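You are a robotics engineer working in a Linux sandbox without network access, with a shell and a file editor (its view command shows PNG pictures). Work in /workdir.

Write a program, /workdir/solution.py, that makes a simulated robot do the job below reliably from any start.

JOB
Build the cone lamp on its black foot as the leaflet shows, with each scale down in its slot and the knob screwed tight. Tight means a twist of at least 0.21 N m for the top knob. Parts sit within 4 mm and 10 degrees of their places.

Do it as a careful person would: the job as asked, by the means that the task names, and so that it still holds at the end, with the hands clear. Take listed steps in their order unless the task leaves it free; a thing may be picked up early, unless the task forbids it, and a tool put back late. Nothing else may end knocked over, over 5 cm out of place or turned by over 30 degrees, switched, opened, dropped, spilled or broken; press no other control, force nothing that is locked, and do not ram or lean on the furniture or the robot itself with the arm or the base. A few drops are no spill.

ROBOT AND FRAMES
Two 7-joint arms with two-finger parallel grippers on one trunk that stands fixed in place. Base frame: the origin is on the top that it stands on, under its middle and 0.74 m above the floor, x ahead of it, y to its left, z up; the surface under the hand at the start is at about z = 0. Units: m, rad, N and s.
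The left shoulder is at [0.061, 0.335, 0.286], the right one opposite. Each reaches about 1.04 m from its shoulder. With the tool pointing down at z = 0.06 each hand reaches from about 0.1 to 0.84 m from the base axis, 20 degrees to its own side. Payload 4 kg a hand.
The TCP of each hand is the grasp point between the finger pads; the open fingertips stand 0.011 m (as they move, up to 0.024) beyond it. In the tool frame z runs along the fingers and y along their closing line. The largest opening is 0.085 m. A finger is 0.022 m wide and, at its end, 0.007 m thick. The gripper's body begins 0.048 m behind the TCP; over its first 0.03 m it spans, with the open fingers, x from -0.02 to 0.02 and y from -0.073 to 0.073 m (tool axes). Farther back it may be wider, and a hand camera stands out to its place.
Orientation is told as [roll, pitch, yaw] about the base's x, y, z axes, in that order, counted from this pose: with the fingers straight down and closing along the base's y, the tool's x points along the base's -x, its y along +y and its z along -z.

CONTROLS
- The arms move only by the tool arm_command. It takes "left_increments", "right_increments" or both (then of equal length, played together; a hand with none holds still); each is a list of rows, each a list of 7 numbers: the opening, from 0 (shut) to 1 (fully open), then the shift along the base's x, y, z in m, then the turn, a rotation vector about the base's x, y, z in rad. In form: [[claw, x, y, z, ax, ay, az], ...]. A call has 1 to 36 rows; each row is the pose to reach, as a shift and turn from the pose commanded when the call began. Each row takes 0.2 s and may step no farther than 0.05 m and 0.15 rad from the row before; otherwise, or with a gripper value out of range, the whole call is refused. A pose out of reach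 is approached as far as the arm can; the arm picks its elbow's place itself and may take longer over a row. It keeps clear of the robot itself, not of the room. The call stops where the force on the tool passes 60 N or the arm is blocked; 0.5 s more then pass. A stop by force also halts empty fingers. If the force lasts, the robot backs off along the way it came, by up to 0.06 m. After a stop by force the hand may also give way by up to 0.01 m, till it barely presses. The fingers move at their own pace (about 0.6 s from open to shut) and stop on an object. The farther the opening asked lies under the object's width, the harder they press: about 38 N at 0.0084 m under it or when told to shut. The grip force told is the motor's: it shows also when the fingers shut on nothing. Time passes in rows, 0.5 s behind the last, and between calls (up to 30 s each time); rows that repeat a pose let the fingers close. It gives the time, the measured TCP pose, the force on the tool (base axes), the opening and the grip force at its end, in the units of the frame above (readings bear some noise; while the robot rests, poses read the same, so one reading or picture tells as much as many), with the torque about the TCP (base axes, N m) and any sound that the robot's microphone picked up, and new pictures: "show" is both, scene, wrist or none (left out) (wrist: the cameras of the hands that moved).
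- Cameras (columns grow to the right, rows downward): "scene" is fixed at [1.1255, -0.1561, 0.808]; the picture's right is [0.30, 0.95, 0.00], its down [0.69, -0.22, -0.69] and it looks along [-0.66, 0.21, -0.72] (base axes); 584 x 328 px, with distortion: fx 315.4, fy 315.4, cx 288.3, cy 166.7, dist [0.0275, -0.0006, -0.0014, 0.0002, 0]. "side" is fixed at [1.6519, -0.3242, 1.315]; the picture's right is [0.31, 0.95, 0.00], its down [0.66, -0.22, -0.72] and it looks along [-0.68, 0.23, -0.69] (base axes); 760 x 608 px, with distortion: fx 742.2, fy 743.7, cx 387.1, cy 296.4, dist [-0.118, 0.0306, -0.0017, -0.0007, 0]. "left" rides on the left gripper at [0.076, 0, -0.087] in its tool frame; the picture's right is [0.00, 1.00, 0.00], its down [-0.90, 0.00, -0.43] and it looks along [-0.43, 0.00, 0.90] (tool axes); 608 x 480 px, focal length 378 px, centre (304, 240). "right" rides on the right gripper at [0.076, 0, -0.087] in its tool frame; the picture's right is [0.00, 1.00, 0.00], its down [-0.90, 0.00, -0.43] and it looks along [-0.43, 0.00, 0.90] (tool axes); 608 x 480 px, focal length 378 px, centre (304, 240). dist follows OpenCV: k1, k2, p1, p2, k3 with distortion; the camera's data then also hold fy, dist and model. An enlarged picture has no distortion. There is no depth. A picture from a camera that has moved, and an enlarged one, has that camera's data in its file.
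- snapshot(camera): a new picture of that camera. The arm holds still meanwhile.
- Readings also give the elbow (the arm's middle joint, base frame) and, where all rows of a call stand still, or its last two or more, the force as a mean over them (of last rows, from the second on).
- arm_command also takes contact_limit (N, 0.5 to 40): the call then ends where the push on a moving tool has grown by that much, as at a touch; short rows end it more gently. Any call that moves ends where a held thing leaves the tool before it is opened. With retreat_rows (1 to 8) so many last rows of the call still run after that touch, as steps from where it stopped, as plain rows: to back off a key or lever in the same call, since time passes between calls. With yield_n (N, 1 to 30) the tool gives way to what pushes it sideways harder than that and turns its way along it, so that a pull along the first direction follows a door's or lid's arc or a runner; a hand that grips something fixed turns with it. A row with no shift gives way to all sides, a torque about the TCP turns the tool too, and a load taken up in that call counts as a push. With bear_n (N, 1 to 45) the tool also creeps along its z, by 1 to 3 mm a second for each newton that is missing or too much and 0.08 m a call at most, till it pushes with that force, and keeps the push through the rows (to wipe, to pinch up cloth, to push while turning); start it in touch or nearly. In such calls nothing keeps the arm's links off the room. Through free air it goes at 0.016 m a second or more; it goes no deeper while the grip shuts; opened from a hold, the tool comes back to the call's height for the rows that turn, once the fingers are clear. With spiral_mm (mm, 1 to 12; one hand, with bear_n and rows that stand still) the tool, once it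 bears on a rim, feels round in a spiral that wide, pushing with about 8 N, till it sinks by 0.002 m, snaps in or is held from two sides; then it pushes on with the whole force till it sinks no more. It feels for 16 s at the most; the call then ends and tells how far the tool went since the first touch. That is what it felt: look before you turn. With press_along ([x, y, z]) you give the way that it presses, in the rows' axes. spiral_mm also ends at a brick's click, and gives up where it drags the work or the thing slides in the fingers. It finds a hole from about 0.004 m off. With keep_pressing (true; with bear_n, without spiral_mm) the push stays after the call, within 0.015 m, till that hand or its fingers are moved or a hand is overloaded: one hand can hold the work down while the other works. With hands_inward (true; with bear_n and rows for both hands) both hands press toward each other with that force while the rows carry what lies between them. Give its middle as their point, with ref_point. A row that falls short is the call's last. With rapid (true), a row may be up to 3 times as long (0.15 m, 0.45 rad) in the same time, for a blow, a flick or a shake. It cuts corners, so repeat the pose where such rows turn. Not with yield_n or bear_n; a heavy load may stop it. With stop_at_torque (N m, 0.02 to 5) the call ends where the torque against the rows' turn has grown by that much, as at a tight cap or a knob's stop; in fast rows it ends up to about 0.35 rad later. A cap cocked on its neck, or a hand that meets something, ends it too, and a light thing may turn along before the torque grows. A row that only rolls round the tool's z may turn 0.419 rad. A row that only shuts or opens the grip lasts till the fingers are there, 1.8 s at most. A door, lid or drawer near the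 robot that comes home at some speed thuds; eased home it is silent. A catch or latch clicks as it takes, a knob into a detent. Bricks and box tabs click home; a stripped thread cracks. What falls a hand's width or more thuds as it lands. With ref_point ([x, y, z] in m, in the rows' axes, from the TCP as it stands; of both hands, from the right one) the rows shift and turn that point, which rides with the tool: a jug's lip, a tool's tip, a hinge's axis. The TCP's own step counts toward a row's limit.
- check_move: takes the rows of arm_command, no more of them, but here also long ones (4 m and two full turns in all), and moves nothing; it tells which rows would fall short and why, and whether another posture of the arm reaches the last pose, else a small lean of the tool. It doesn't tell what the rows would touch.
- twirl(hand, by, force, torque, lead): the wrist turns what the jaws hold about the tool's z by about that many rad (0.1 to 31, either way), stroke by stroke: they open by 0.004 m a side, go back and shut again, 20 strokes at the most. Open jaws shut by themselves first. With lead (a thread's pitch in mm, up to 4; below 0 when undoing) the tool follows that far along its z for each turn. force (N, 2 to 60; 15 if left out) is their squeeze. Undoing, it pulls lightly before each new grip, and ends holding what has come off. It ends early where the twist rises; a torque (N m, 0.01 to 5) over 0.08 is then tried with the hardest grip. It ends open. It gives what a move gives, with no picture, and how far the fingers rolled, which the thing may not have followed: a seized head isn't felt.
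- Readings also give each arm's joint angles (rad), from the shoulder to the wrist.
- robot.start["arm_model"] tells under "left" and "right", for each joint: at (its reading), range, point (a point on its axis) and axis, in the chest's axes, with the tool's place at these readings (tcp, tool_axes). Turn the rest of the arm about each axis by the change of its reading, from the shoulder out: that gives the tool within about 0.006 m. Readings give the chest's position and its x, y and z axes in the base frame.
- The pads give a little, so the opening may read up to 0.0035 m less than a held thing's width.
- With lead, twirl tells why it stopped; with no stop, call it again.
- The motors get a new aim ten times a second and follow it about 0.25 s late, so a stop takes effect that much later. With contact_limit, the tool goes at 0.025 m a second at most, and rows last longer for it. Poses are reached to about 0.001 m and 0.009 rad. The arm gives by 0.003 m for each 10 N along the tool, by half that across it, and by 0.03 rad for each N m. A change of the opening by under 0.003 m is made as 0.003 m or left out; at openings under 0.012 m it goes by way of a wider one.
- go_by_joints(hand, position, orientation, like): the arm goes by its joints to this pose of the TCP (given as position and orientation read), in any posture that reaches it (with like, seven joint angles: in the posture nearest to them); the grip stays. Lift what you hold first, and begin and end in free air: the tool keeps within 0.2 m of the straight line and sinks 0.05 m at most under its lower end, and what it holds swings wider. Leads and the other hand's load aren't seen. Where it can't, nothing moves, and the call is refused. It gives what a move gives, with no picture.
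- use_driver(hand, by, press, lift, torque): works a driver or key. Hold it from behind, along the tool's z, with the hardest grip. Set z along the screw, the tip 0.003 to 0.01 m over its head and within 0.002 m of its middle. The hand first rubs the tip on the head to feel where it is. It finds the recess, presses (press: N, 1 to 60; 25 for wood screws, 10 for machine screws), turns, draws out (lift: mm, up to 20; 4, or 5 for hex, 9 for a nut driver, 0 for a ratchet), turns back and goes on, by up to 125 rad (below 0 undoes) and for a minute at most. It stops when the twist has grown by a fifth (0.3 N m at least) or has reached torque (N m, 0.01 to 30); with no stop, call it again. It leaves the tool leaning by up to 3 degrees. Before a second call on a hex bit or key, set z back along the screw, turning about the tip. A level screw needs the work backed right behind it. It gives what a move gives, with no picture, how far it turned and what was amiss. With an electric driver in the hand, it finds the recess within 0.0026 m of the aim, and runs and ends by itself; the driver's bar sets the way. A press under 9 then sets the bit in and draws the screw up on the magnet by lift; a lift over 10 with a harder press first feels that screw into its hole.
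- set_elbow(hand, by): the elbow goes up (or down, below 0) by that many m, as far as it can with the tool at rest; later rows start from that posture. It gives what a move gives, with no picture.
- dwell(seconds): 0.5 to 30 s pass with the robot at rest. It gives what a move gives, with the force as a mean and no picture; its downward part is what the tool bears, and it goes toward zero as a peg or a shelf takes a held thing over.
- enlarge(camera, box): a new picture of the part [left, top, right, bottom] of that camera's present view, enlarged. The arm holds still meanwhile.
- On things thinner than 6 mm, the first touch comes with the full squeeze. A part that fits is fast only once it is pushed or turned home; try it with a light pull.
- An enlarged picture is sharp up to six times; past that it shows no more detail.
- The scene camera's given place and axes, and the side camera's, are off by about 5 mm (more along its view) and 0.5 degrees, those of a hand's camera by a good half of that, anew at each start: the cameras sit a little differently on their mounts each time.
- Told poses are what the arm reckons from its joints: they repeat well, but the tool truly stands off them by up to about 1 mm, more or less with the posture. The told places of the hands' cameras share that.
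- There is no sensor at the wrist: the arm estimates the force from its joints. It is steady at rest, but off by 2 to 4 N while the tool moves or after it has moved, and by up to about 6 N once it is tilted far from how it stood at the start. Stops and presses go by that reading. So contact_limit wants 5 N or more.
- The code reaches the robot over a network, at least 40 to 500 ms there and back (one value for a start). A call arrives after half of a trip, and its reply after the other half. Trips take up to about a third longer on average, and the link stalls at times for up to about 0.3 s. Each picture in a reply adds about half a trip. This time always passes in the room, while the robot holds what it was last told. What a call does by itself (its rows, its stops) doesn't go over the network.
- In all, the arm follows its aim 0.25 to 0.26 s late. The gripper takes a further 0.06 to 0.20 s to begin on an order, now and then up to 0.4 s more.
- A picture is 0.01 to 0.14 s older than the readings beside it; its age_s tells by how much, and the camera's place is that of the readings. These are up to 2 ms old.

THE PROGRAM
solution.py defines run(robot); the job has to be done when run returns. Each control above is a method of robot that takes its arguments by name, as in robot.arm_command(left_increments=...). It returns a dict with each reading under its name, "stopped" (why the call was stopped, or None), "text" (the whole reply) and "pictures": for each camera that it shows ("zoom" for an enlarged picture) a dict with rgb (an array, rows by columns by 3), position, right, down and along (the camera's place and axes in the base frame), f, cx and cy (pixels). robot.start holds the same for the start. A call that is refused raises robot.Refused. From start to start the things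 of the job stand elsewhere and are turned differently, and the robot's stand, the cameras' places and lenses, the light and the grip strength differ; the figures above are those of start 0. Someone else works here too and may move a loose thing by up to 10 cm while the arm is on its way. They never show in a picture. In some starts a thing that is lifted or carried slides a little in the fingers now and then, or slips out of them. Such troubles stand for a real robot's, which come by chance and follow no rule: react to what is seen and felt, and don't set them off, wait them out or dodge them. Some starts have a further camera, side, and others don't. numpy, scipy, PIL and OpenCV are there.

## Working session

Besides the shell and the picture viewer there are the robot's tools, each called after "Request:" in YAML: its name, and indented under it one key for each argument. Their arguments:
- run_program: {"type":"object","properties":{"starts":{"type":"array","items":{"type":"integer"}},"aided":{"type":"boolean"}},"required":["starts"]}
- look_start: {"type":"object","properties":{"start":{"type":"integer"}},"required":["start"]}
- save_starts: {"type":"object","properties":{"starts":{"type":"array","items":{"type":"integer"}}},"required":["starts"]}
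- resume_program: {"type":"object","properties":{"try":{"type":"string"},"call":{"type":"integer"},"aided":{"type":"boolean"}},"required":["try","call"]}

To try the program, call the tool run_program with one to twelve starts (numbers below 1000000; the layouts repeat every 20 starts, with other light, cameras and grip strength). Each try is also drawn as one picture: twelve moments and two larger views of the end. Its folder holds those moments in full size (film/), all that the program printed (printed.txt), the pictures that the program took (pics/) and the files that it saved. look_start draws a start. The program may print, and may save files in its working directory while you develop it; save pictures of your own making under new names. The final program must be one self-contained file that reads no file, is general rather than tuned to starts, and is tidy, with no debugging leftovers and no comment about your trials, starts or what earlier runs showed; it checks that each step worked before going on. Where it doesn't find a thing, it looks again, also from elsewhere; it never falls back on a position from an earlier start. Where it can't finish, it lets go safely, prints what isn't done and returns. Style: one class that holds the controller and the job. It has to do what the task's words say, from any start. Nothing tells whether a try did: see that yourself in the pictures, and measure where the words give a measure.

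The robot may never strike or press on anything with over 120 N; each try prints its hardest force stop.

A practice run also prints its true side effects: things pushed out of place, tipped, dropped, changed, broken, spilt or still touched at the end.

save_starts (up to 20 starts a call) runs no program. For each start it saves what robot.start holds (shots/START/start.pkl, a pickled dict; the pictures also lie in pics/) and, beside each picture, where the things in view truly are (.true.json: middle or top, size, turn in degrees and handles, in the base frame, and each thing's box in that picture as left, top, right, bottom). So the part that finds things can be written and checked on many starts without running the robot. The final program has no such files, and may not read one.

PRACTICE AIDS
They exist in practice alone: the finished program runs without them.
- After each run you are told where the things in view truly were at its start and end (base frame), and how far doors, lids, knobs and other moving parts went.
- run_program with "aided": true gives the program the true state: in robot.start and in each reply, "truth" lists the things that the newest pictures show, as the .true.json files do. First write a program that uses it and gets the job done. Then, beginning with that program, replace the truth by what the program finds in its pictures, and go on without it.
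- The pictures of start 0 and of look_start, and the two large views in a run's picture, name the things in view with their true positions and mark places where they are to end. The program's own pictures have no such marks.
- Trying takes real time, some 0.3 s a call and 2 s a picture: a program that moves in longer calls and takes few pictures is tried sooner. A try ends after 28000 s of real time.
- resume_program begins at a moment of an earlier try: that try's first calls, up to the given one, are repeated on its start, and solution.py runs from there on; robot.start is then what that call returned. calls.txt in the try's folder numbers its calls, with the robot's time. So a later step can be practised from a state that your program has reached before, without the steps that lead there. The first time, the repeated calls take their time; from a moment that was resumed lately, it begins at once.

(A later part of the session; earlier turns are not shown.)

```bash
cd /workdir && sed -n 421,760p src/e_job.py
```

```text
        else:
            guesses = spread(x=(6 * MM, 1.5 * MM), y=(6 * MM, 1.5 * MM), z=(6 * MM, 3 * MM)) @ part.T
            fit = locate(part.shape, part.T, views, guesses, RESTING, 1.5 * MM, screens)
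        if merit(fit) < 0.35:
            return False
        part.T = fit.T
        self.measure_turn(part, views[0])
        if part.seat and hasattr(part.seat.shape, "kind") and lean(fit.T) < 2 * DEG:
            slot = inv(part.seat.T) @ fit.T
            part.seat.slots[self.slot_of(part)] = pose(*slot[:2, 3], rz=heading(slot))
        return True

    def measure_turn(self, part, view):
        """Finds by a ring's slots whether it has turned about its own axis."""
        if len(part.slots):
            give, screens = (0.002, 0.002, 0.001, 0.01, 0.01, 0.02), self.screens(part)
            kept = refine(part.shape, part.T, [view], give, MM, screens)
            turned = locate(part.shape, part.T, [view], part.T @ spread(rz=(np.pi / len(part.slots), 0.02)), give,
                            1.5 * MM, screens)
            if turned.share > kept.share + 0.06:
                part.T = turned.T

    @staticmethod
    def slot_of(scale):
        return length((scale.seat.T @ scale.seat.slots - scale.T)[:, :3, 3]).argmin()

    def look_down(self, thing, height):
        """A whole picture from over a thing, taken with a free hand."""
        hand = min(self.hands, key=lambda hand: bool(hand.load) + norm(thing.T[:2, 3] - hand.shoulder[:2]))
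        x, y = thing.T[:2, 3] - hand.shoulder[:2]
        spot = hand.shoulder[:2] + unit(np.array([x, y])) * np.clip(np.hypot(x, y), 0.33, 0.65)
        self.station(hand, *spot, height, np.arctan2(-y, -x) / DEG)
        return self.look(hand)

    def look_round(self, point, *things):
        """Pictures of a point from four sides, as slanted as a hand can reach: whole, or enlarged round some things."""
        views, tree = [], self.obstacles()
        tilt, aside, distance = np.array(list(itertools.product((10, 0, -10, -20), (0.2, -0.2, 0.6), (0.4, 0.32)))).T
        for yaw in heading(self.kit) + np.arange(4) * np.pi / 2:
            eyes = tool(yaw + aside, tilt * DEG) @ CAMERA
            eyes[:, :3, 3] = point - distance[:, None] * eyes[:, :3, 2]
            tools, liking = eyes @ inv(CAMERA), tilt / 8 - 3 * np.abs(aside) + 10 * distance
            costs = np.array([self.effort(hand, tools, hand_balls(WIDEST), tree) - liking for hand in self.hands])
            index, best = np.unravel_index(costs.argmin(), costs.shape)
            if costs.min() < TOO_COSTLY:
                self.travel(self.hands[index], tools[best], WIDEST)
                views.append(self.look(self.hands[index], *things, margin=0.05))
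        return views

    def perches(self, part):
        """Where a falling part may be caught: where it came from, in a home nearby, or on the tip of the post."""
        homes = sorted((base.T @ place for base, place in self.homes(part)), key=lambda T: norm((T - part.T)[:2, 3]))
        if is_scale(part):
            return [part.origin, *homes[:2]]
        return [part.origin, homes[0], pose(z=HEX_TOP - carry(homes[0], part.shape.cloud)[:, 2].min()) @ homes[0]]

    def glimpses(self, part):
        """Fits of a part that may lie any way, the likeliest first, from ever more pictures."""
        views, screens, perches = [self.look_down(part, 0.42)], self.screens(part), [part.T, *self.perches(part)]
        for spot, reach, stations in ((part.T, 0, []), (part.T, 0.06, []), (part.origin, 0.08, []),
                                      (part.T, 0.12, OVERVIEWS), (part.T, 0.2, SECOND_VIEWS)):
            fits = []
            if reach:
                views += self.overviews(stations) or self.look_round(np.r_[spot[:2, 3], max(spot[2, 3], 0.12) / 2])
                fits = tumbled(part.shape, views, spot[:2, 3], reach, perches, self.others(part), self.chance)
            fits += [refine(part.shape, T, views, RESTING, 4 * MM, screens) for T in perches]
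            yield sorted([*fits, detect(part.shape, views, MAT_TOP / 2, RESTING, screens)], key=weight, reverse=True)

    def proof(self, part, T):
        """How well close looks from several sides bear out a part's pose, and the pose that they give."""
        views = self.look_round(carry(T, part.shape.cloud).mean(0), Record(shape=part.shape, T=T))
        T = refine(part.shape, T, views, np.repeat([5 * MM, 0.1], 3), 7 * MM, self.screens(part)).T
        guesses = spread(x=(3 * MM, MM), y=(3 * MM, MM), z=(3 * MM, 1.5 * MM)) @ T
        fits = [locate(part.shape, T, [view], guesses, np.repeat([2 * MM, 0.05], 3), MM, self.screens(part))
                for view in views]
        shares, counts = np.array([(0.2, 25), *((fit.share, fit.count) for fit in fits)]).T
        return np.exp(np.average(np.log(shares + 0.05), weights=counts)) - 0.05, T

    def search(self, part):
        """Finds a part that is not where it was; one that has fallen into a home sits there."""
        if part.seat and self.follow(part.seat):
            return
        part.seat, part.seen, tried = None, False, []
        for fits in self.glimpses(part):
            fresh = (fit for fit in fits if weight(fit) > 0.27 and all(differ(part.shape, fit.T, T) for _, T in tried))
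            for fit in itertools.islice(fresh, 2):
                worth, T = self.proof(part, fit.T)
                tried.append((worth + weight(fit), fit.T))
                if tried[-1][0] > 0.85:
                    return self.found(part, T)
        worth, T = max(tried, key=lambda trial: trial[0], default=(0, None))
        if worth < 0.62:
            raise RuntimeError(f"the {part.shape.name} was not found")
        self.found(part, T)

    def found(self, part, T):
        part.T, part.seen = T, True
        for base, place in self.homes(part):
            aside = pose(*np.clip((T - base.T @ place)[:2, 3], -0.012, 0.012) * (base is self.foot))
            if self.sits(T, aside @ base.T @ place):
                self.shift(base, aside)
                part.T, part.seat = base.T @ place, base
                return

    @staticmethod
    def sits(T, place, distance=3 * MM, angle=6 * DEG):
        error = twist(inv(place) @ T)
        return norm(error[:3]) < distance and norm(error[3:]) < angle

    def follow(self, stand):
        """Finds the foot or a rack anew, with all that sits on it, and tells whether it has moved."""
        while stand.seat:
            stand = stand.seat
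        members = [stand, *self.seated_on(stand)]
        members += [scale for member in members[1:] for scale in self.seated_on(member)]
        whole = join(*(moved(inv(stand.T) @ member.T, member.shape) for member in members), name=stand.shape.name)
        guesses = stand.T @ spread(x=(0.11, 5 * MM), y=(0.11, 5 * MM), rz=(0.5, 0.05))
        fit = locate(whole, stand.T, [self.look_down(stand, 0.52)], guesses, (0.01, 0.01, 1e-4, 1e-4, 1e-4, 0.05),
                     4 * MM, self.screens(*members))
        if merit(fit) < 0.35:
            raise RuntimeError(f"the {stand.shape.name} was not found")
        change = inv(stand.T) @ fit.T
        self.shift(stand, fit.T @ inv(stand.T))
        return norm(change[:2, 3]) + 0.1 * abs(heading(change)) > 3 * MM

    def check_lamp(self, hand, *things, turn=0.0):
        """Finds the lamp's axis by its topmost part, and that part's yaw if it may have turned."""
        top = [self.foot, *self.seated_on(self.foot)][-1]
        view, scales = self.look(hand, top, *things, margin=8 * MM), self.seated_on(top)
        if hasattr(top.shape, "slots"):
            heads = (moved(top.slots[self.slot_of(scale)], HEAD) for scale in scales)
            shape = join(top.shape, *heads, name=top.shape.name)
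        else:
            tip = moved(inv(top.T) @ self.foot.T, POST_TIP)
            shape = join(FOOT_RIM if top is self.foot else top.shape, tip, name=top.shape.name)
        guesses = top.T @ spread(x=(3 * MM, MM), y=(3 * MM, MM), rz=(turn, 0.02))
        fit = locate(shape, top.T, [view], guesses, (0.002, 0.002, 0.0004, 0.002, 0.002, turn / 2 + 0.004), MM,
                     self.screens(top))
        if merit(fit) < 0.18:
            return None
        self.shift(self.foot, pose(*(fit.T - top.T)[:2, 3]))
        self.shift(top, pose(*fit.T[:3, 3], rz=heading(fit.T)) @ inv(top.T) if top.seat else pose())
        return view

    def measure_hold(self, hand, view):
        """Finds how the load sits in the fingers now."""
        part, tcp = hand.load, self.tcp(hand)
        pads = pose(z=fingertip(hand.grips.width) - 6 * MM)
        shape, T, screens = moved(inv(pads) @ hand.hold, part.shape), tcp @ pads, self.screens(part)
        fit = kept = refine(shape, T, [view], (0.0005, 0.0007, 0.0005, 0.01, 0.02, 0.01), 1.5 * MM, screens)
        sunk = np.concatenate([pose(z=z * MM) @ T @ spread(x=(6 * MM, MM), z=(6 * MM, 2 * MM), ry=(0.06, 0.03))
                               for z in (0, -8, -16)])
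        for swing in sorted(np.arange(-7, 8) * 0.15, key=abs):
            if abs(swing) < 0.35 or merit(fit) < 0.35:
                slid = locate(shape, T @ pose(ry=swing), [view], sunk @ pose(ry=swing),
                              (0.003, 0.001, 0.003, 0.02, 0.1, 0.02), MM, screens)
                fit = slid if merit(slid) > max(merit(fit), merit(kept) + 0.1) else fit
        if merit(fit) < 0.3:
            raise RuntimeError(f"the {part.shape.name} doesn't show in the fingers")
        part.T = fit.T @ inv(pads) @ hand.hold
        self.measure_turn(part, view)
        hand.hold = inv(tcp) @ part.T

    # ------------------------------------------------------------ handling

    def take(self, part, goals, rise, grips=None):
        """Picks a part up in a way that suits one of the goals, and gives that plan."""
        plan = self.seize(part, goals, rise, grips)
        self.feel(plan.hand, pose(*(0.27 * plan.lift)) @ plan.hand.aim, 30)
        self.glide(plan.hand, pose(*plan.lift) @ part.origin @ plan.grip)
        return plan

    def seize(self, part, goals, rise, grips):
        for looks in range(6):
            plan = self.plan(part, goals, rise, grips)
            if plan.cost > TOO_COSTLY:
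                if not looks:
                    self.search(part)
                raise RuntimeError(f"there is no way to bring the {part.shape.name} to its place")
            hand, lift, expected = plan.hand, pose(*plan.lift), part.T
            self.travel(hand, lift @ part.T @ plan.grip, plan.grips.width + PLAY)
            if not self.inspect(hand, part):
                self.search(part)
            elif self.sits(part.T, expected, 8 * MM, 9 * DEG) and self.grasp(hand, part, plan.grips, plan.grip, lift):
                return plan
        raise RuntimeError(f"the {part.shape.name} could not be taken")

    def grasp(self, hand, part, grips, grip, lift):
        """Goes in and shuts the fingers; draws back if the part is not between them."""
        goal = part.T @ grip
        self.glide(hand, lift @ goal)
        self.feel(hand, goal)
        if norm(self.tcp(hand)[:3, 3] - goal[:3, 3]) < 4 * MM:
            self.set_fingers(hand, grips.width - 10 * MM)
            if max(grips.width - 4.5 * MM, SHUT) < self.width(hand) < grips.width + 2 * MM:
                hand.load, hand.hold, hand.grips = part, inv(self.tcp(hand)) @ part.T, grips
                part.origin, part.seat = part.T, None
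                self.misgrips.clear()
                return True
        self.misgrips.append(goal)
        self.set_fingers(hand, grips.width + PLAY)
        self.glide(hand, lift @ goal)
        return False

    def release(self, hand, seat):
        """Eases off, lets go and draws back."""
        self.feel(hand, pose(z=self.tcp(hand)[2, 3] - hand.aim[2, 3]) @ hand.aim, 30)
        hand.load.seat, hand.load = seat, None
        self.set_fingers(hand, hand.grips.width + PLAY)
        self.feel(hand, pose(z=15 * MM) @ hand.aim, 15)
        self.glide(hand, pose(z=0.035) @ hand.aim)

    def lower(self, hand, goal, entry):
        """Brings the load down through a mouth that it meets at entry above its goal.

        Where it binds, the hand follows the way it is pushed aside. Tells whether it is home.
        """
        final, height = goal @ inv(hand.hold), entry
        self.glide(hand, pose(z=entry + 3 * MM) @ final)
        for depth, step in ((entry - 7 * MM, 1.5 * MM), (3 * MM, 4 * MM), (-2.5 * MM, 1.5 * MM)):
            stalls = 0
            while height > depth + 1.5 * MM:
                self.feel(hand, pose(z=depth) @ final, 9, step)
                before, height = height, hand.load.T[2, 3] - goal[2, 3]
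                if height < max(depth, 0.5 * MM) + 1.8 * MM:
                    break
                stalls += height > before - 0.5 * MM
                if stalls > 2 or height > entry - 0.5 * MM:
                    return False
                final = pose(*(self.tcp(hand) - hand.aim)[:2, 3]) @ final
        return True

    def hover(self, hand, base, place, rise):
        """Holds the load over its place, with both freshly measured, and gives that place's pose."""
        for _ in range(3):
            over = pose(z=rise) @ base.T @ place @ inv(hand.hold)
            if base is self.foot:
                back, side = -unit(over[:3, 0] * (1, 1, 0)), over[:3, 1]
                over = min((pose(*(0.08 * (back + k * side))) @ over for k in (1, -1)),
                           key=lambda T: strain(hand.shoulder, T))
            self.travel(hand, over)
            if base.seat or base is self.foot:
                view = self.check_lamp(hand, hand.load)
            else:
                view = self.look(hand, hand.load)
            if view:
                self.measure_hold(hand, self.look(hand, hand.load) if base is self.foot else view)
                tools = pose(z=np.array([2 * MM, rise])) @ base.T @ place @ inv(hand.hold)
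                if self.effort(hand, tools, hand_balls(hand.grips.width), self.obstacles(hand.load)).max() > TOO_COSTLY:
                    raise RuntimeError(f"the {hand.load.shape.name} has slid too far in the fingers")
                self.glide(hand, tools[1])
                return base.T @ place
            self.follow(base)
        raise RuntimeError("the lamp doesn't show clearly")

    def put(self, hand, base, place, entry, rise):
        """Fits the load to a place on a thing and lets go; after a miss it looks again and aims aside."""
        part = hand.load
        for aside in MISSES:
            goal = self.hover(hand, base, place, rise)
            if self.lower(hand, pose(*(goal[:3, :2] @ aside * MM)) @ goal, entry):
                self.release(hand, base)
                part.T = pose(z=part.T[2, 3] - goal[2, 3]) @ goal
                return
            self.feel(hand, pose(z=goal[2, 3] + rise - part.T[2, 3]) @ hand.aim, 30)
        raise RuntimeError(f"the {part.shape.name} doesn't go in")

    def ease(self, hand, goals):
        """For each goal, the cost of bringing the load down there as it is held, and of letting go."""
        tools = DESCENT @ pose(z=2 * MM) @ goals @ inv(hand.hold)
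        return self.effort(hand, tools, hand_balls(hand.grips.width + PLAY), self.obstacles(hand.load)).max(0)

    def set_down(self, hand):
        """Sets the load down on a free piece of the mat, upright if the hand can."""
        places = np.concatenate(self.free_places(hand.load))
        costs = self.ease(hand, places) + 15 * (lean(places) > 1e-3)
        if costs.min() > TOO_COSTLY:
            return self.lay_down(hand)
        goal = places[costs.argmin()]
        self.travel(hand, pose(z=0.03) @ goal @ inv(hand.hold))
        self.measure_hold(hand, self.look(hand, hand.load))
        self.glide(hand, pose(z=0.012) @ goal @ inv(hand.hold))
        self.feel(hand, pose(z=-3 * MM) @ goal @ inv(hand.hold), 7, 1.5 * MM)
        self.release(hand, None)

    def lay_down(self, hand):
        """Lowers the load on to a free piece of the mat however it is held, and lets go."""
        part = hand.load
        overs = pose(*(self.free_places(part)[0][::12] - part.T)[:, :2, 3].T) @ hand.aim
        overs[:, 2, 3] += MAT_TOP + 0.03 - carry(part.T, part.shape.cloud)[:, 2].min()
        overs = (pose(z=np.arange(6) * 0.03)[:, None] @ overs).reshape(-1, 4, 4)
        over = overs[np.argmin(self.ease(hand, overs @ hand.hold) + 100 * overs[:, 2, 3])]
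        self.travel(hand, over)
        self.feel(hand, pose(z=-0.06) @ over)
        part.seen = False
        self.release(hand, None)

    def vacant(self, base):
        return np.delete(base.slots, [self.slot_of(scale) for scale in self.seated_on(base)], axis=0)

    def vacancies(self, *bases):
        return [(base, slot) for base in bases for slot in self.vacant(base)]

    def homes(self, part):
        """The vacant places for a part, each with the thing that has it; a scale may also go into any rack."""
        if not is_scale(part):
            return [(self.foot, place) for place in self.places(part)]
        rings = [ring for ring, kind in zip(self.rings, SCALES) if kind is part.shape and ring.seat]
        return self.vacancies(*self.racks, *rings)

    def places(self, part):
        """The poses on the foot in which a part rests on what is there already, or the knob on its thread."""
        if part is self.knob:
            return pose(z=THREAD_TOP, rz=np.arange(32) * 11.25 * DEG)
        height = FOOT_TOP + sum(below.shape.height for below in self.seated_on(self.foot) if below is not part)
        if part is self.sleeve:
            places = pose(z=height, rz=np.arange(32) * 11.25 * DEG)
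            return np.concatenate([places, places @ pose(z=SLEEVE.height, rx=np.pi)])
        places = pose(z=height, rz=np.arange(30, 390, 60) * DEG)
        if part.shape.fold == 3:  # the leaflet has one small scale pointing to its reader's right
            return places[np.cos(3 * heading(inv(self.kit) @ self.foot.T @ places)) < 0.1]
        return places

    def stow(self, hand):
        """Frees a hand: a scale goes into a vacant slot, in a rack if it can, and anything else on to the table."""
        if not is_scale(hand.load):
            return self.set_down(hand)
        homes = self.homes(hand.load)
        costs = self.ease(hand, np.array([base.T @ slot for base, slot in homes]))
        if costs.min() > TOO_COSTLY:
            return self.lay_down(hand)
        self.put(hand, *homes[np.argmin(costs + [8 * bool(base.seat) for base, _ in homes])], TAB, 0.02)

    def set_aside(self, part):
        """Brings a part toward a free piece of the mat: by carrying it there, from hand to hand, or by sliding it."""
        for places in self.free_places(part):
            cost = self.plan(part, places, 0.03).cost
            if cost < TOO_COSTLY:
                break
        if cost > TOO_COSTLY and self.makeshift(part):
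```

```bash
cd /workdir && sed -n 761,1060p src/e_job.py; cat src/z_run.py src/d_arm.py
```

```text
            self.set_down(self.hand_over(part))
        elif cost < 10 or not (self.drag(part) or cost > TOO_COSTLY and self.uncover(part)):
            self.set_down(self.take(part, places, 0.03).hand)

    def uncover(self, part):
        """Moves the scale that hangs nearest to a part to a rack's slot far off, and tells whether that can be done."""
        def distance(T):
            return norm((T @ pose(x=0.03) - part.T)[:2, 3])

        near = [scale for rack in self.racks for scale in self.seated_on(rack) if distance(scale.T) < 0.13]
        homes = [(rack, slot) for rack, slot in self.vacancies(*self.racks) if distance(rack.T @ slot) > 0.15]
        if not (near and homes):
            return False
        scale = min(near, key=lambda scale: distance(scale.T))
        self.move_up(scale, homes, scale.T)
        return True

    def drag(self, part):
        """Slides a part to where it is easier to take, and tells whether there is such a way."""
        best = self.best_drag(part)
        if not best:
            return False
        hand, part.origin, part.seen = best.hand, part.T, False
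        self.misgrips.append(best.ends[0])
        self.travel(hand, best.ends[1], 0)
        if not best.hooked or self.inspect(hand, part):
            start, clear = pose(*(part.T - part.origin)[:2, 3]) @ best.ends
            self.glide(hand, clear)
            touched = not self.feel(hand, pose(z=-0.01 * best.hooked) @ start, 7 if best.hooked else 12, 2 * MM)
            if touched == best.hooked:
                start = pose(z=-1.5 * MM * best.hooked) @ hand.aim
                self.glide(hand, start)
                self.feel(hand, best.ways[-1] @ start, 14)
                slid = pose(*(hand.aim - start)[:2, 3])
                part.T = best.poses[length((best.ways - slid)[:, :2, 3]).argmin()]
                clear = slid @ clear if best.hooked else clear
                self.glide(hand, clear if best.hooked else start)
            self.glide(hand, clear)
        return True

    def makeshift(self, part):
        """The kind of makeshift by which a part is best taken, if any, with room for the other hand in its costs."""
        plans = [Record(cost=TOO_COSTLY, grips=None)]
        for kind in getattr(part.shape, "makeshifts", []):
            grips = part.shape.passing_grips
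            room = np.min([clash(kind.tools, kind.width + PLAY, T, grips.width + PLAY) for T in grips.tools], 0)
            kind = Record(tools=kind.tools, width=kind.width, costs=kind.costs + room)
            plans.append(self.plan(part, part.T[None], 0.03, kind))
        return min(plans, key=lambda plan: plan.cost).grips

    def meeting(self, giver, taker):
        """The giver's pose and the taker's grip with which the load passes best from hand to hand."""
        grips, tree = giver.load.shape.passing_grips, self.obstacles(giver.load)
        poses = pose(0.42, 0, 0.42) @ any_way(self.chance, 4000)
        giving, taking = poses[:, None] @ inv(giver.hold), poses[:, None] @ grips.tools
        costs = grips.costs + clash(grips.tools, grips.width + PLAY, inv(giver.hold), giver.grips.width + PLAY)
        for hand, tools, width in ((giver, giving, giver.grips.width), (taker, taking, grips.width)):
            costs = costs + self.effort(hand, tools, hand_balls(width), tree)
            costs += strain(hand.shoulder, tools @ pose(z=-0.11)) + 4 * tools[..., 1:3, 2] @ (hand.side, 0.5)
        if costs.min() > TOO_COSTLY:
            raise RuntimeError(f"the hands can't pass the {giver.load.shape.name} to each other")
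        best, grip = np.unravel_index(costs.argmin(), costs.shape)
        return giving[best, 0], grips.tools[grip]

    def hand_over(self, part):
        """Takes a part by a makeshift and passes it to the other hand, which it gives."""
        plan = self.take(part, part.T[None], 0.03, self.makeshift(part))
        giver, taker = sorted(self.hands, key=lambda hand: hand is not plan.hand)
        giving, grip = self.meeting(giver, taker)
        self.travel(giver, giving)
        with contextlib.suppress(RuntimeError):
            self.measure_hold(giver, self.look(giver, part))
        grips, origin = part.shape.passing_grips, part.origin
        self.go(taker, part.T @ grip @ pose(z=-0.11), grips.width + PLAY)
        for _ in range(2):
            lift = pose(*(-0.045 * (part.T @ grip)[:3, 2]))
            self.glide(taker, lift @ part.T @ grip)
            if not self.inspect(taker, part):
                raise RuntimeError(f"the {part.shape.name} doesn't show in the fingers")
            giver.hold = inv(self.tcp(giver)) @ part.T
        if not self.grasp(taker, part, grips, grip, lift):
            raise RuntimeError(f"the {part.shape.name} could not be handed over")
        giver.load, part.origin = None, origin
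        self.set_fingers(giver, giver.grips.width + PLAY)
        self.glide(giver, giver.aim @ pose(z=-0.11))
        return taker

    def recover(self):
        """Empties the hands."""
        for hand in self.hands:
            with contextlib.suppress(RuntimeError):
                if hand.load:
                    self.stow(hand)
            if hand.load:
                self.lay_down(hand)

    def attempt(self, step, *arguments, tries=8):
        """Runs a step, and begins it anew where it went wrong."""
        for tries_left in reversed(range(tries)):
            try:
                self.recover()
                return step(*arguments)
            except self.troubles as trouble:
                if not tries_left:
                    raise
                print(f"Trying again: {trouble}.")

    # ------------------------------------------------------------ the steps of the leaflet

    def make_reachable(self, part, goals, rise, limit=TOO_COSTLY, scene=None):
        """Finds a loose part if it is lost, and moves it or what is in its way until it can be brought to a goal."""
        for bound in (limit, limit, limit, TOO_COSTLY, TOO_COSTLY):
            if not part.seen:
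                self.search(part)
            if part.seat or self.plan(part, goals, rise, scene=scene).cost < bound:
                return
            self.set_aside(part)

    def thread(self, part):
        """Puts the sleeve or a ring on the post, down to what is there already."""
        places = self.places(part)
        height = places[0, 2, 3]
        rise = POST_TOP + 0.014 - height
        self.make_reachable(part, self.foot.T @ places, rise)
        if not part.seat:
            plan = self.take(part, self.foot.T @ places, rise)
            self.put(plan.hand, self.foot, places[plan.index], HEX_TOP - height, rise)
        part.T = pose(*self.foot.T[:2, 3], height, rz=heading(part.T))
        self.things.sort(key=lambda thing: thing is part)
        hand = self.nearest_hand(part)
        self.set_fingers(hand, WIDEST)
        if not self.check_lamp(hand, turn=0.1 * bool(part.shape.fold)):
            part.seat, part.seen = None, False
            raise RuntimeError(f"the {part.shape.name} doesn't show on the post")

    def nearest_hand(self, thing):
        return min(self.hands, key=lambda hand: norm((hand.aim - thing.T)[:3, 3]))

    def clear_round_foot(self):
        """Moves the loose parts to which the shade would bar the way; one that can't be moved yet waits its turn."""
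        goals = self.foot.T @ pose(z=POST_TOP, rz=np.arange(12) * 30 * DEG)
        for tier, part in enumerate((*self.rings[1:], self.knob), 1):
            later = self.others(self.sleeve, *self.rings[:tier], *itertools.chain(*self.scales[:tier]))
            with contextlib.suppress(*self.troubles):
                self.attempt(self.make_reachable, part, goals, 0.01, 5, [*later, Record(shape=SHADE, T=self.foot.T)],
                             tries=3)

    def insert_scale(self, ring, scales):
        """Brings the next scale to a slot of its ring; one that can't go there is put into a better place first."""
        waiting, slots = [scale for scale in scales if scale.seat and scale.seat is not ring], self.vacant(ring)
        for scale in scales:
            if not scale.seat and not (waiting and self.can_wait(scale)):
                return self.retrieve(scale, bool(waiting))
        if not waiting:
            return
        costs = np.minimum([[plan.cost for plan in self.plans(scale, ring.T @ slots, 0.02)] for scale in waiting], 100)
        k, slot = min(zip(*linear_sum_assignment(costs)), key=lambda pair: costs[pair])
        scale = waiting[k]
        if costs[k, slot] > TOO_COSTLY:
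            return self.move_up(scale, self.vacancies(*self.racks), ring.T @ slots[slot])
        hand = self.take(scale, ring.T @ slots[[slot]], 0.02).hand
        self.put(hand, ring, slots[slot], TAB, 0.02)
        self.set_fingers(hand, WIDEST)
        if not self.confirm(scale, self.check_lamp(hand, scale, turn=0.08) or self.look(hand, scale)):
            raise RuntimeError(f"a {scale.shape.name} doesn't sit in its slot")

    def move_up(self, scale, homes, goal):
        """Puts a scale into that one of some homes from which it is best brought to a goal."""
        if not homes:
            raise RuntimeError(f"there is no way to bring the {scale.shape.name} to its place")
        places = np.array([rack.T @ slot for rack, slot in homes])
        onward = [self.plan(Record(shape=scale.shape, T=T, seat=scale.seat), goal[None], 0.02).cost for T in places]
        best = np.argmin(np.add(onward, [plan.cost for plan in self.plans(scale, places, 0.02)]))
        self.put(self.take(scale, places[[best]], 0.02).hand, *homes[best], TAB, 0.02)

    def can_wait(self, scale):
        """Tells whether a fallen scale lies away from the lamp, where there is more room once its rack is empty."""
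        return scale.seen and scale.T[2, 3] < 0.07 and norm((scale.T - self.foot.T)[:2, 3]) > 0.19

    def retrieve(self, scale, others_left):
        """Finds a fallen scale and puts it into a vacant slot; where its head is out of reach it changes hands."""
        self.search(scale)
        if scale.seat:
            return
        for base, slot in self.homes(scale):
            if base.seat and self.sits(scale.T, base.T @ slot, 8.5 * MM, 25 * DEG):
                return self.straighten(scale, base, slot)
        goals, grips = np.array([base.T @ slot for base, slot in self.homes(scale)]), scale.shape.steep_grips
        if self.plan(scale, goals, 0.02, grips).cost < TOO_COSTLY:
            self.stow(self.take(scale, goals, 0.02, grips).hand)
        elif self.makeshift(scale):
            self.stow(self.hand_over(scale))
        elif not (others_left and self.can_wait(scale) or self.drag(scale) or self.uncover(scale)):
            raise RuntimeError(f"there is no way to take the fallen {scale.shape.name}")

    def straighten(self, scale, ring, slot):
        """Pushes a scale home that stands cocked in a slot; a pull would take the ring along."""
        goal = ring.T @ slot
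        hand = self.seize(scale, goal[None], 0.02, scale.shape.steep_grips).hand
        for height in (scale.T[2, 3] - goal[2, 3], -2.5 * MM):
            self.feel(hand, pose(z=height) @ goal @ inv(hand.hold), 9, 1.5 * MM)
        self.release(hand, ring)

    def confirm(self, scale, view):
        """Tells whether a scale shows down in its slot; if it doesn't, it counts as loose."""
        slot = scale.seat.T @ scale.seat.slots[self.slot_of(scale)]
        fit = refine(scale.shape, slot, [view], (0.001, 0.001, 0.003, 0.03, 0.05, 0.03), 2 * MM, self.screens(scale))
        scale.T = fit.T
        if merit(fit) < 0.3 or not self.sits(fit.T, slot):
            scale.seat = None
        return bool(scale.seat)

    def review(self, ring):
        """Looks at a full ring from above, and tells whether all its scales sit in their slots."""
        hand, scales = self.nearest_hand(ring), self.seated_on(ring)
        self.station(hand, *ring.T[:2, 3], 0.42, hand.side * 135)
        if not self.check_lamp(hand, turn=0.08):
            self.follow(ring)
        view = self.look(hand, *scales)
        return all([self.confirm(scale, view) for scale in scales])

    def fill(self, tier):
        """Brings scales to a ring until all its slots are seen to hold one."""
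        ring, scales = self.rings[tier], self.scales[tier]
        for _ in range(2 * len(scales) + 16):
            if len(self.vacant(ring)):
                self.attempt(self.insert_scale, ring, scales)
            elif self.attempt(self.review, ring):
                return
        raise RuntimeError(f"not all {scales[0].shape.name}s sit in their slots")

    def set_knob(self):
        """Slips the knob over the stud, down to where the thread begins."""
        places, rise = self.places(self.knob), POST_TOP + 0.014 - THREAD_TOP
        self.make_reachable(self.knob, self.foot.T @ places, rise)
        if self.knob.seat:
            return
        plan = self.take(self.knob, self.foot.T @ places, rise)
        hand = plan.hand
        for _ in range(4):
            final = self.hover(hand, self.foot, places[plan.index], rise) @ inv(hand.hold)
            self.glide(hand, pose(z=rise - 0.011) @ final)
            self.feel(hand, pose(z=-2 * MM) @ final, 7, 2 * MM)
            if self.knob.T[2, 3] > THREAD_TOP + 3 * MM:
                self.move(hand, np.array([hand.aim] * 3), bear_n=8, spiral_mm=3, press_along=[0, 0, -1])
            if self.knob.T[2, 3] < THREAD_TOP + 3 * MM:
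                return self.release(hand, self.foot)
            self.feel(hand, pose(z=rise) @ final, 30)
        raise RuntimeError("the knob doesn't go over the stud")

    def tighten_knob(self):
        """Turns the knob down until it is seen on its seat and has taken the twist."""
        grips, tight = KNOB.turning_grips, False
        for _ in range(8):
            self.knob.T = pose(*self.knob.T[:3, 3], rz=heading(self.knob.T))
            plan = self.plan(self.knob, self.knob.T[None], 0.03, grips)
            hand, grip = plan.hand, pose(rz=heading(self.knob.T)) @ plan.grip
            self.travel(hand, pose(z=0.03) @ self.knob.T @ plan.grip, grips.width + PLAY)
            if not self.inspect(hand, self.knob):
                self.follow(self.foot)
                continue
            if tight and self.knob.T[2, 3] < HEX_TOP + 2 * MM:
                return
            self.glide(hand, pose(*self.knob.T[:3, 3]) @ grip)
            reply = self.call("twirl", hand=hand.name, by=25, torque=TWIST, lead=1)
            tight = "torque asked for" in (reply["stopped"] or "")
            hand.aim, hand.trust, hand.opening = self.tcp(hand), 1, max(self.width(hand), grips.width + PLAY)
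            self.knob.T[2, 3] = max(hand.aim[2, 3] - grip[2, 3], HEX_TOP)
            self.glide(hand, pose(z=0.03) @ hand.aim @ pose(rz=-0.2 * hand.side * self.joints(hand)[6]))
        raise RuntimeError("the knob is not tight")

    def build(self):
        """Does the job; where it can't go on, it lets go and tells what is left."""
        steps = [("finding the parts", partial(self.attempt, self.survey)),
                 ("making room", self.clear_round_foot),
                 ("the sleeve", lambda: self.attempt(self.thread, self.sleeve))]
        for tier, (plate, kind) in enumerate(zip(RINGS, SCALES)):
            steps += [(f"the {plate.name}", lambda tier=tier: self.attempt(self.thread, self.rings[tier])),
                      (f"the {kind.name}s", partial(self.fill, tier))]
        steps += [("the knob", partial(self.attempt, self.set_knob)),
                  ("tightening the knob", partial(self.attempt, self.tighten_knob))]
        try:
            while steps:
                steps[0][1]()
                steps.pop(0)
            print("The lamp is built and the knob is tight.")
        except self.troubles as trouble:
            print(f"Stopping: {trouble}. Not done: {', '.join(name for name, _ in steps)}.")
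        self.withdraw()

    def withdraw(self):
        """Leaves both hands empty and clear of everything."""
        for step in (self.recover, *(partial(self.park, hand) for hand in self.hands)):
            with contextlib.suppress(*self.troubles):
                step()


def run(robot):
    cv2.setNumThreads(1)
    Lamp(robot).build()


# ---------------------------------------------------------------- the arm, with its elbow up

UPPER_ARM, FOREARM, WRIST = 0.421, 0.3143, 0.3095
ARM_BALLS = np.tile([0, 0, 0, 0.05, 0.04], (5, 1))
ELBOW_UP = [0, 0.2, 0, 1.4, 0, 1.6, 0.4]


def forearm_axes(wrist):
    """The forearm's frame for a wrist given from the shoulder as (azimuth, distance, height)."""
    azimuth, out, up = np.moveaxis(wrist, -1, 0)
    span = np.hypot(out, up)
    bend = np.arccos(np.clip((span ** 2 + FOREARM ** 2 - UPPER_ARM ** 2) / (2 * span * FOREARM), -1, 1))
    return pose(rz=azimuth) @ pose(ry=np.pi / 2 - np.arctan2(up, out) + bend) @ pose(rz=np.pi)


def posture(shoulder, T):
    """For tool poses: the wrist's azimuth, distance and height, and its three joints' angles."""
    x, y, z = np.moveaxis(T[..., :3, 3] - WRIST * T[..., :3, 2] - shoulder, -1, 0)
    wrist = np.stack([np.arctan2(y, x), np.hypot(x, y), z], -1)
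    R = np.swapaxes(forearm_axes(wrist), -1, -2)[..., :3, :3] @ T[..., :3, :3]
    joints = [np.arctan2(-R[..., 1, 2], -R[..., 0, 2]), lean(R), np.arctan2(-R[..., 2, 1], R[..., 2, 0])]
    return np.concatenate([wrist, np.stack(joints, -1)], -1)


def tool_pose(shoulder, six):
    azimuth, out, up, swing, bend, roll = np.moveaxis(six, -1, 0)
    return (pose(*shoulder) @ pose(out * np.cos(azimuth), out * np.sin(azimuth), up) @ forearm_axes(six[..., :3])
            @ pose(rz=swing) @ pose(ry=-bend) @ pose(rz=roll) @ pose(z=WRIST))


def arm_points(shoulder, T):
    """For tool poses: five points along the upper arm and the forearm."""
    wrist = T[..., :3, 3] - WRIST * T[..., :3, 2]
    elbow = wrist - FOREARM * forearm_axes(posture(shoulder, T)[..., :3])[..., :3, 2]
    stops = (shoulder, 0.6), (shoulder, 0.4), (shoulder, 0.2), (wrist, 0), (wrist, 0.4)
    return np.stack([elbow + part * (end - elbow) for end, part in stops], -2)


def strain(shoulder, T):
    """A cost that grows as poses near the arm's limits, and is infinite beyond them."""
    azimuth, out, up, swing, bend, roll = np.moveaxis(posture(shoulder, T), -1, 0)
    span, across = np.hypot(out, up), -np.sign(shoulder[1]) * azimuth
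    far_across = np.interp(out, (0.3, 0.4, 0.5, 0.6), (1.25, 1.38, 1.38, 1.25))  # between the trunk and the other arm
    spare = np.array([(0.722 - span) / 0.03, (span - 0.255) / 0.03, (out - 0.13) / 0.05, (1.97 - bend) / 0.3,
                      (bend - 0.2) / 0.3, (2.0 - np.abs(swing)) / 1.0, (3.13 - np.abs(roll)) / 0.7,
                      (far_across - across) / (far_across - 0.85), (across + 0.8) / 0.3])
    return np.where((spare < 0).any(0), np.inf, (np.maximum(1 - spare, 0) ** 2).sum(0))


def between(A, B, part):
    """The pose, or the poses, that part of the straight way from A to B."""
    shift, spin = (np.multiply.outer(v, part) for v in (B[:3, 3] - A[:3, 3], twist(inv(A) @ B)[3:]))
    return pose(*shift) @ A @ pose(0, 0, 0, *spin)


def line(A, B, step=0.04, turn=0.12):
    """Poses along the straight way from A to B, without A."""
    change = twist(inv(A) @ B)
    count = int(max(norm(change[:3]) / step, norm(change[3:]) / turn)) + 1
    return between(A, B, np.arange(1, count + 1) / count)


def sweep(shoulder, A, B):
    """Poses from A to B along which the wrist's joints turn evenly and the TCP doesn't sag."""
    parts = np.linspace(0, 1, 200)[:, None]
    six = (1 - parts) * posture(shoulder, A) + parts * posture(shoulder, B)
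    for _ in range(3):
        six[:, 2] += np.maximum(np.linspace(A[2, 3], B[2, 3], len(six)) - tool_pose(shoulder, six)[:, 2, 3], 0)
    poses = tool_pose(shoulder, six)
    steps = twist(inv(poses[:-1]) @ poses[1:])
    rows = np.cumsum(np.maximum(length(steps[:, :3]) / 0.04, length(steps[:, 3:]) / 0.12))
    return poses[np.searchsorted(rows, np.linspace(0, rows[-1], int(rows[-1]) + 2)[1:] - 1e-9) + 1]
```

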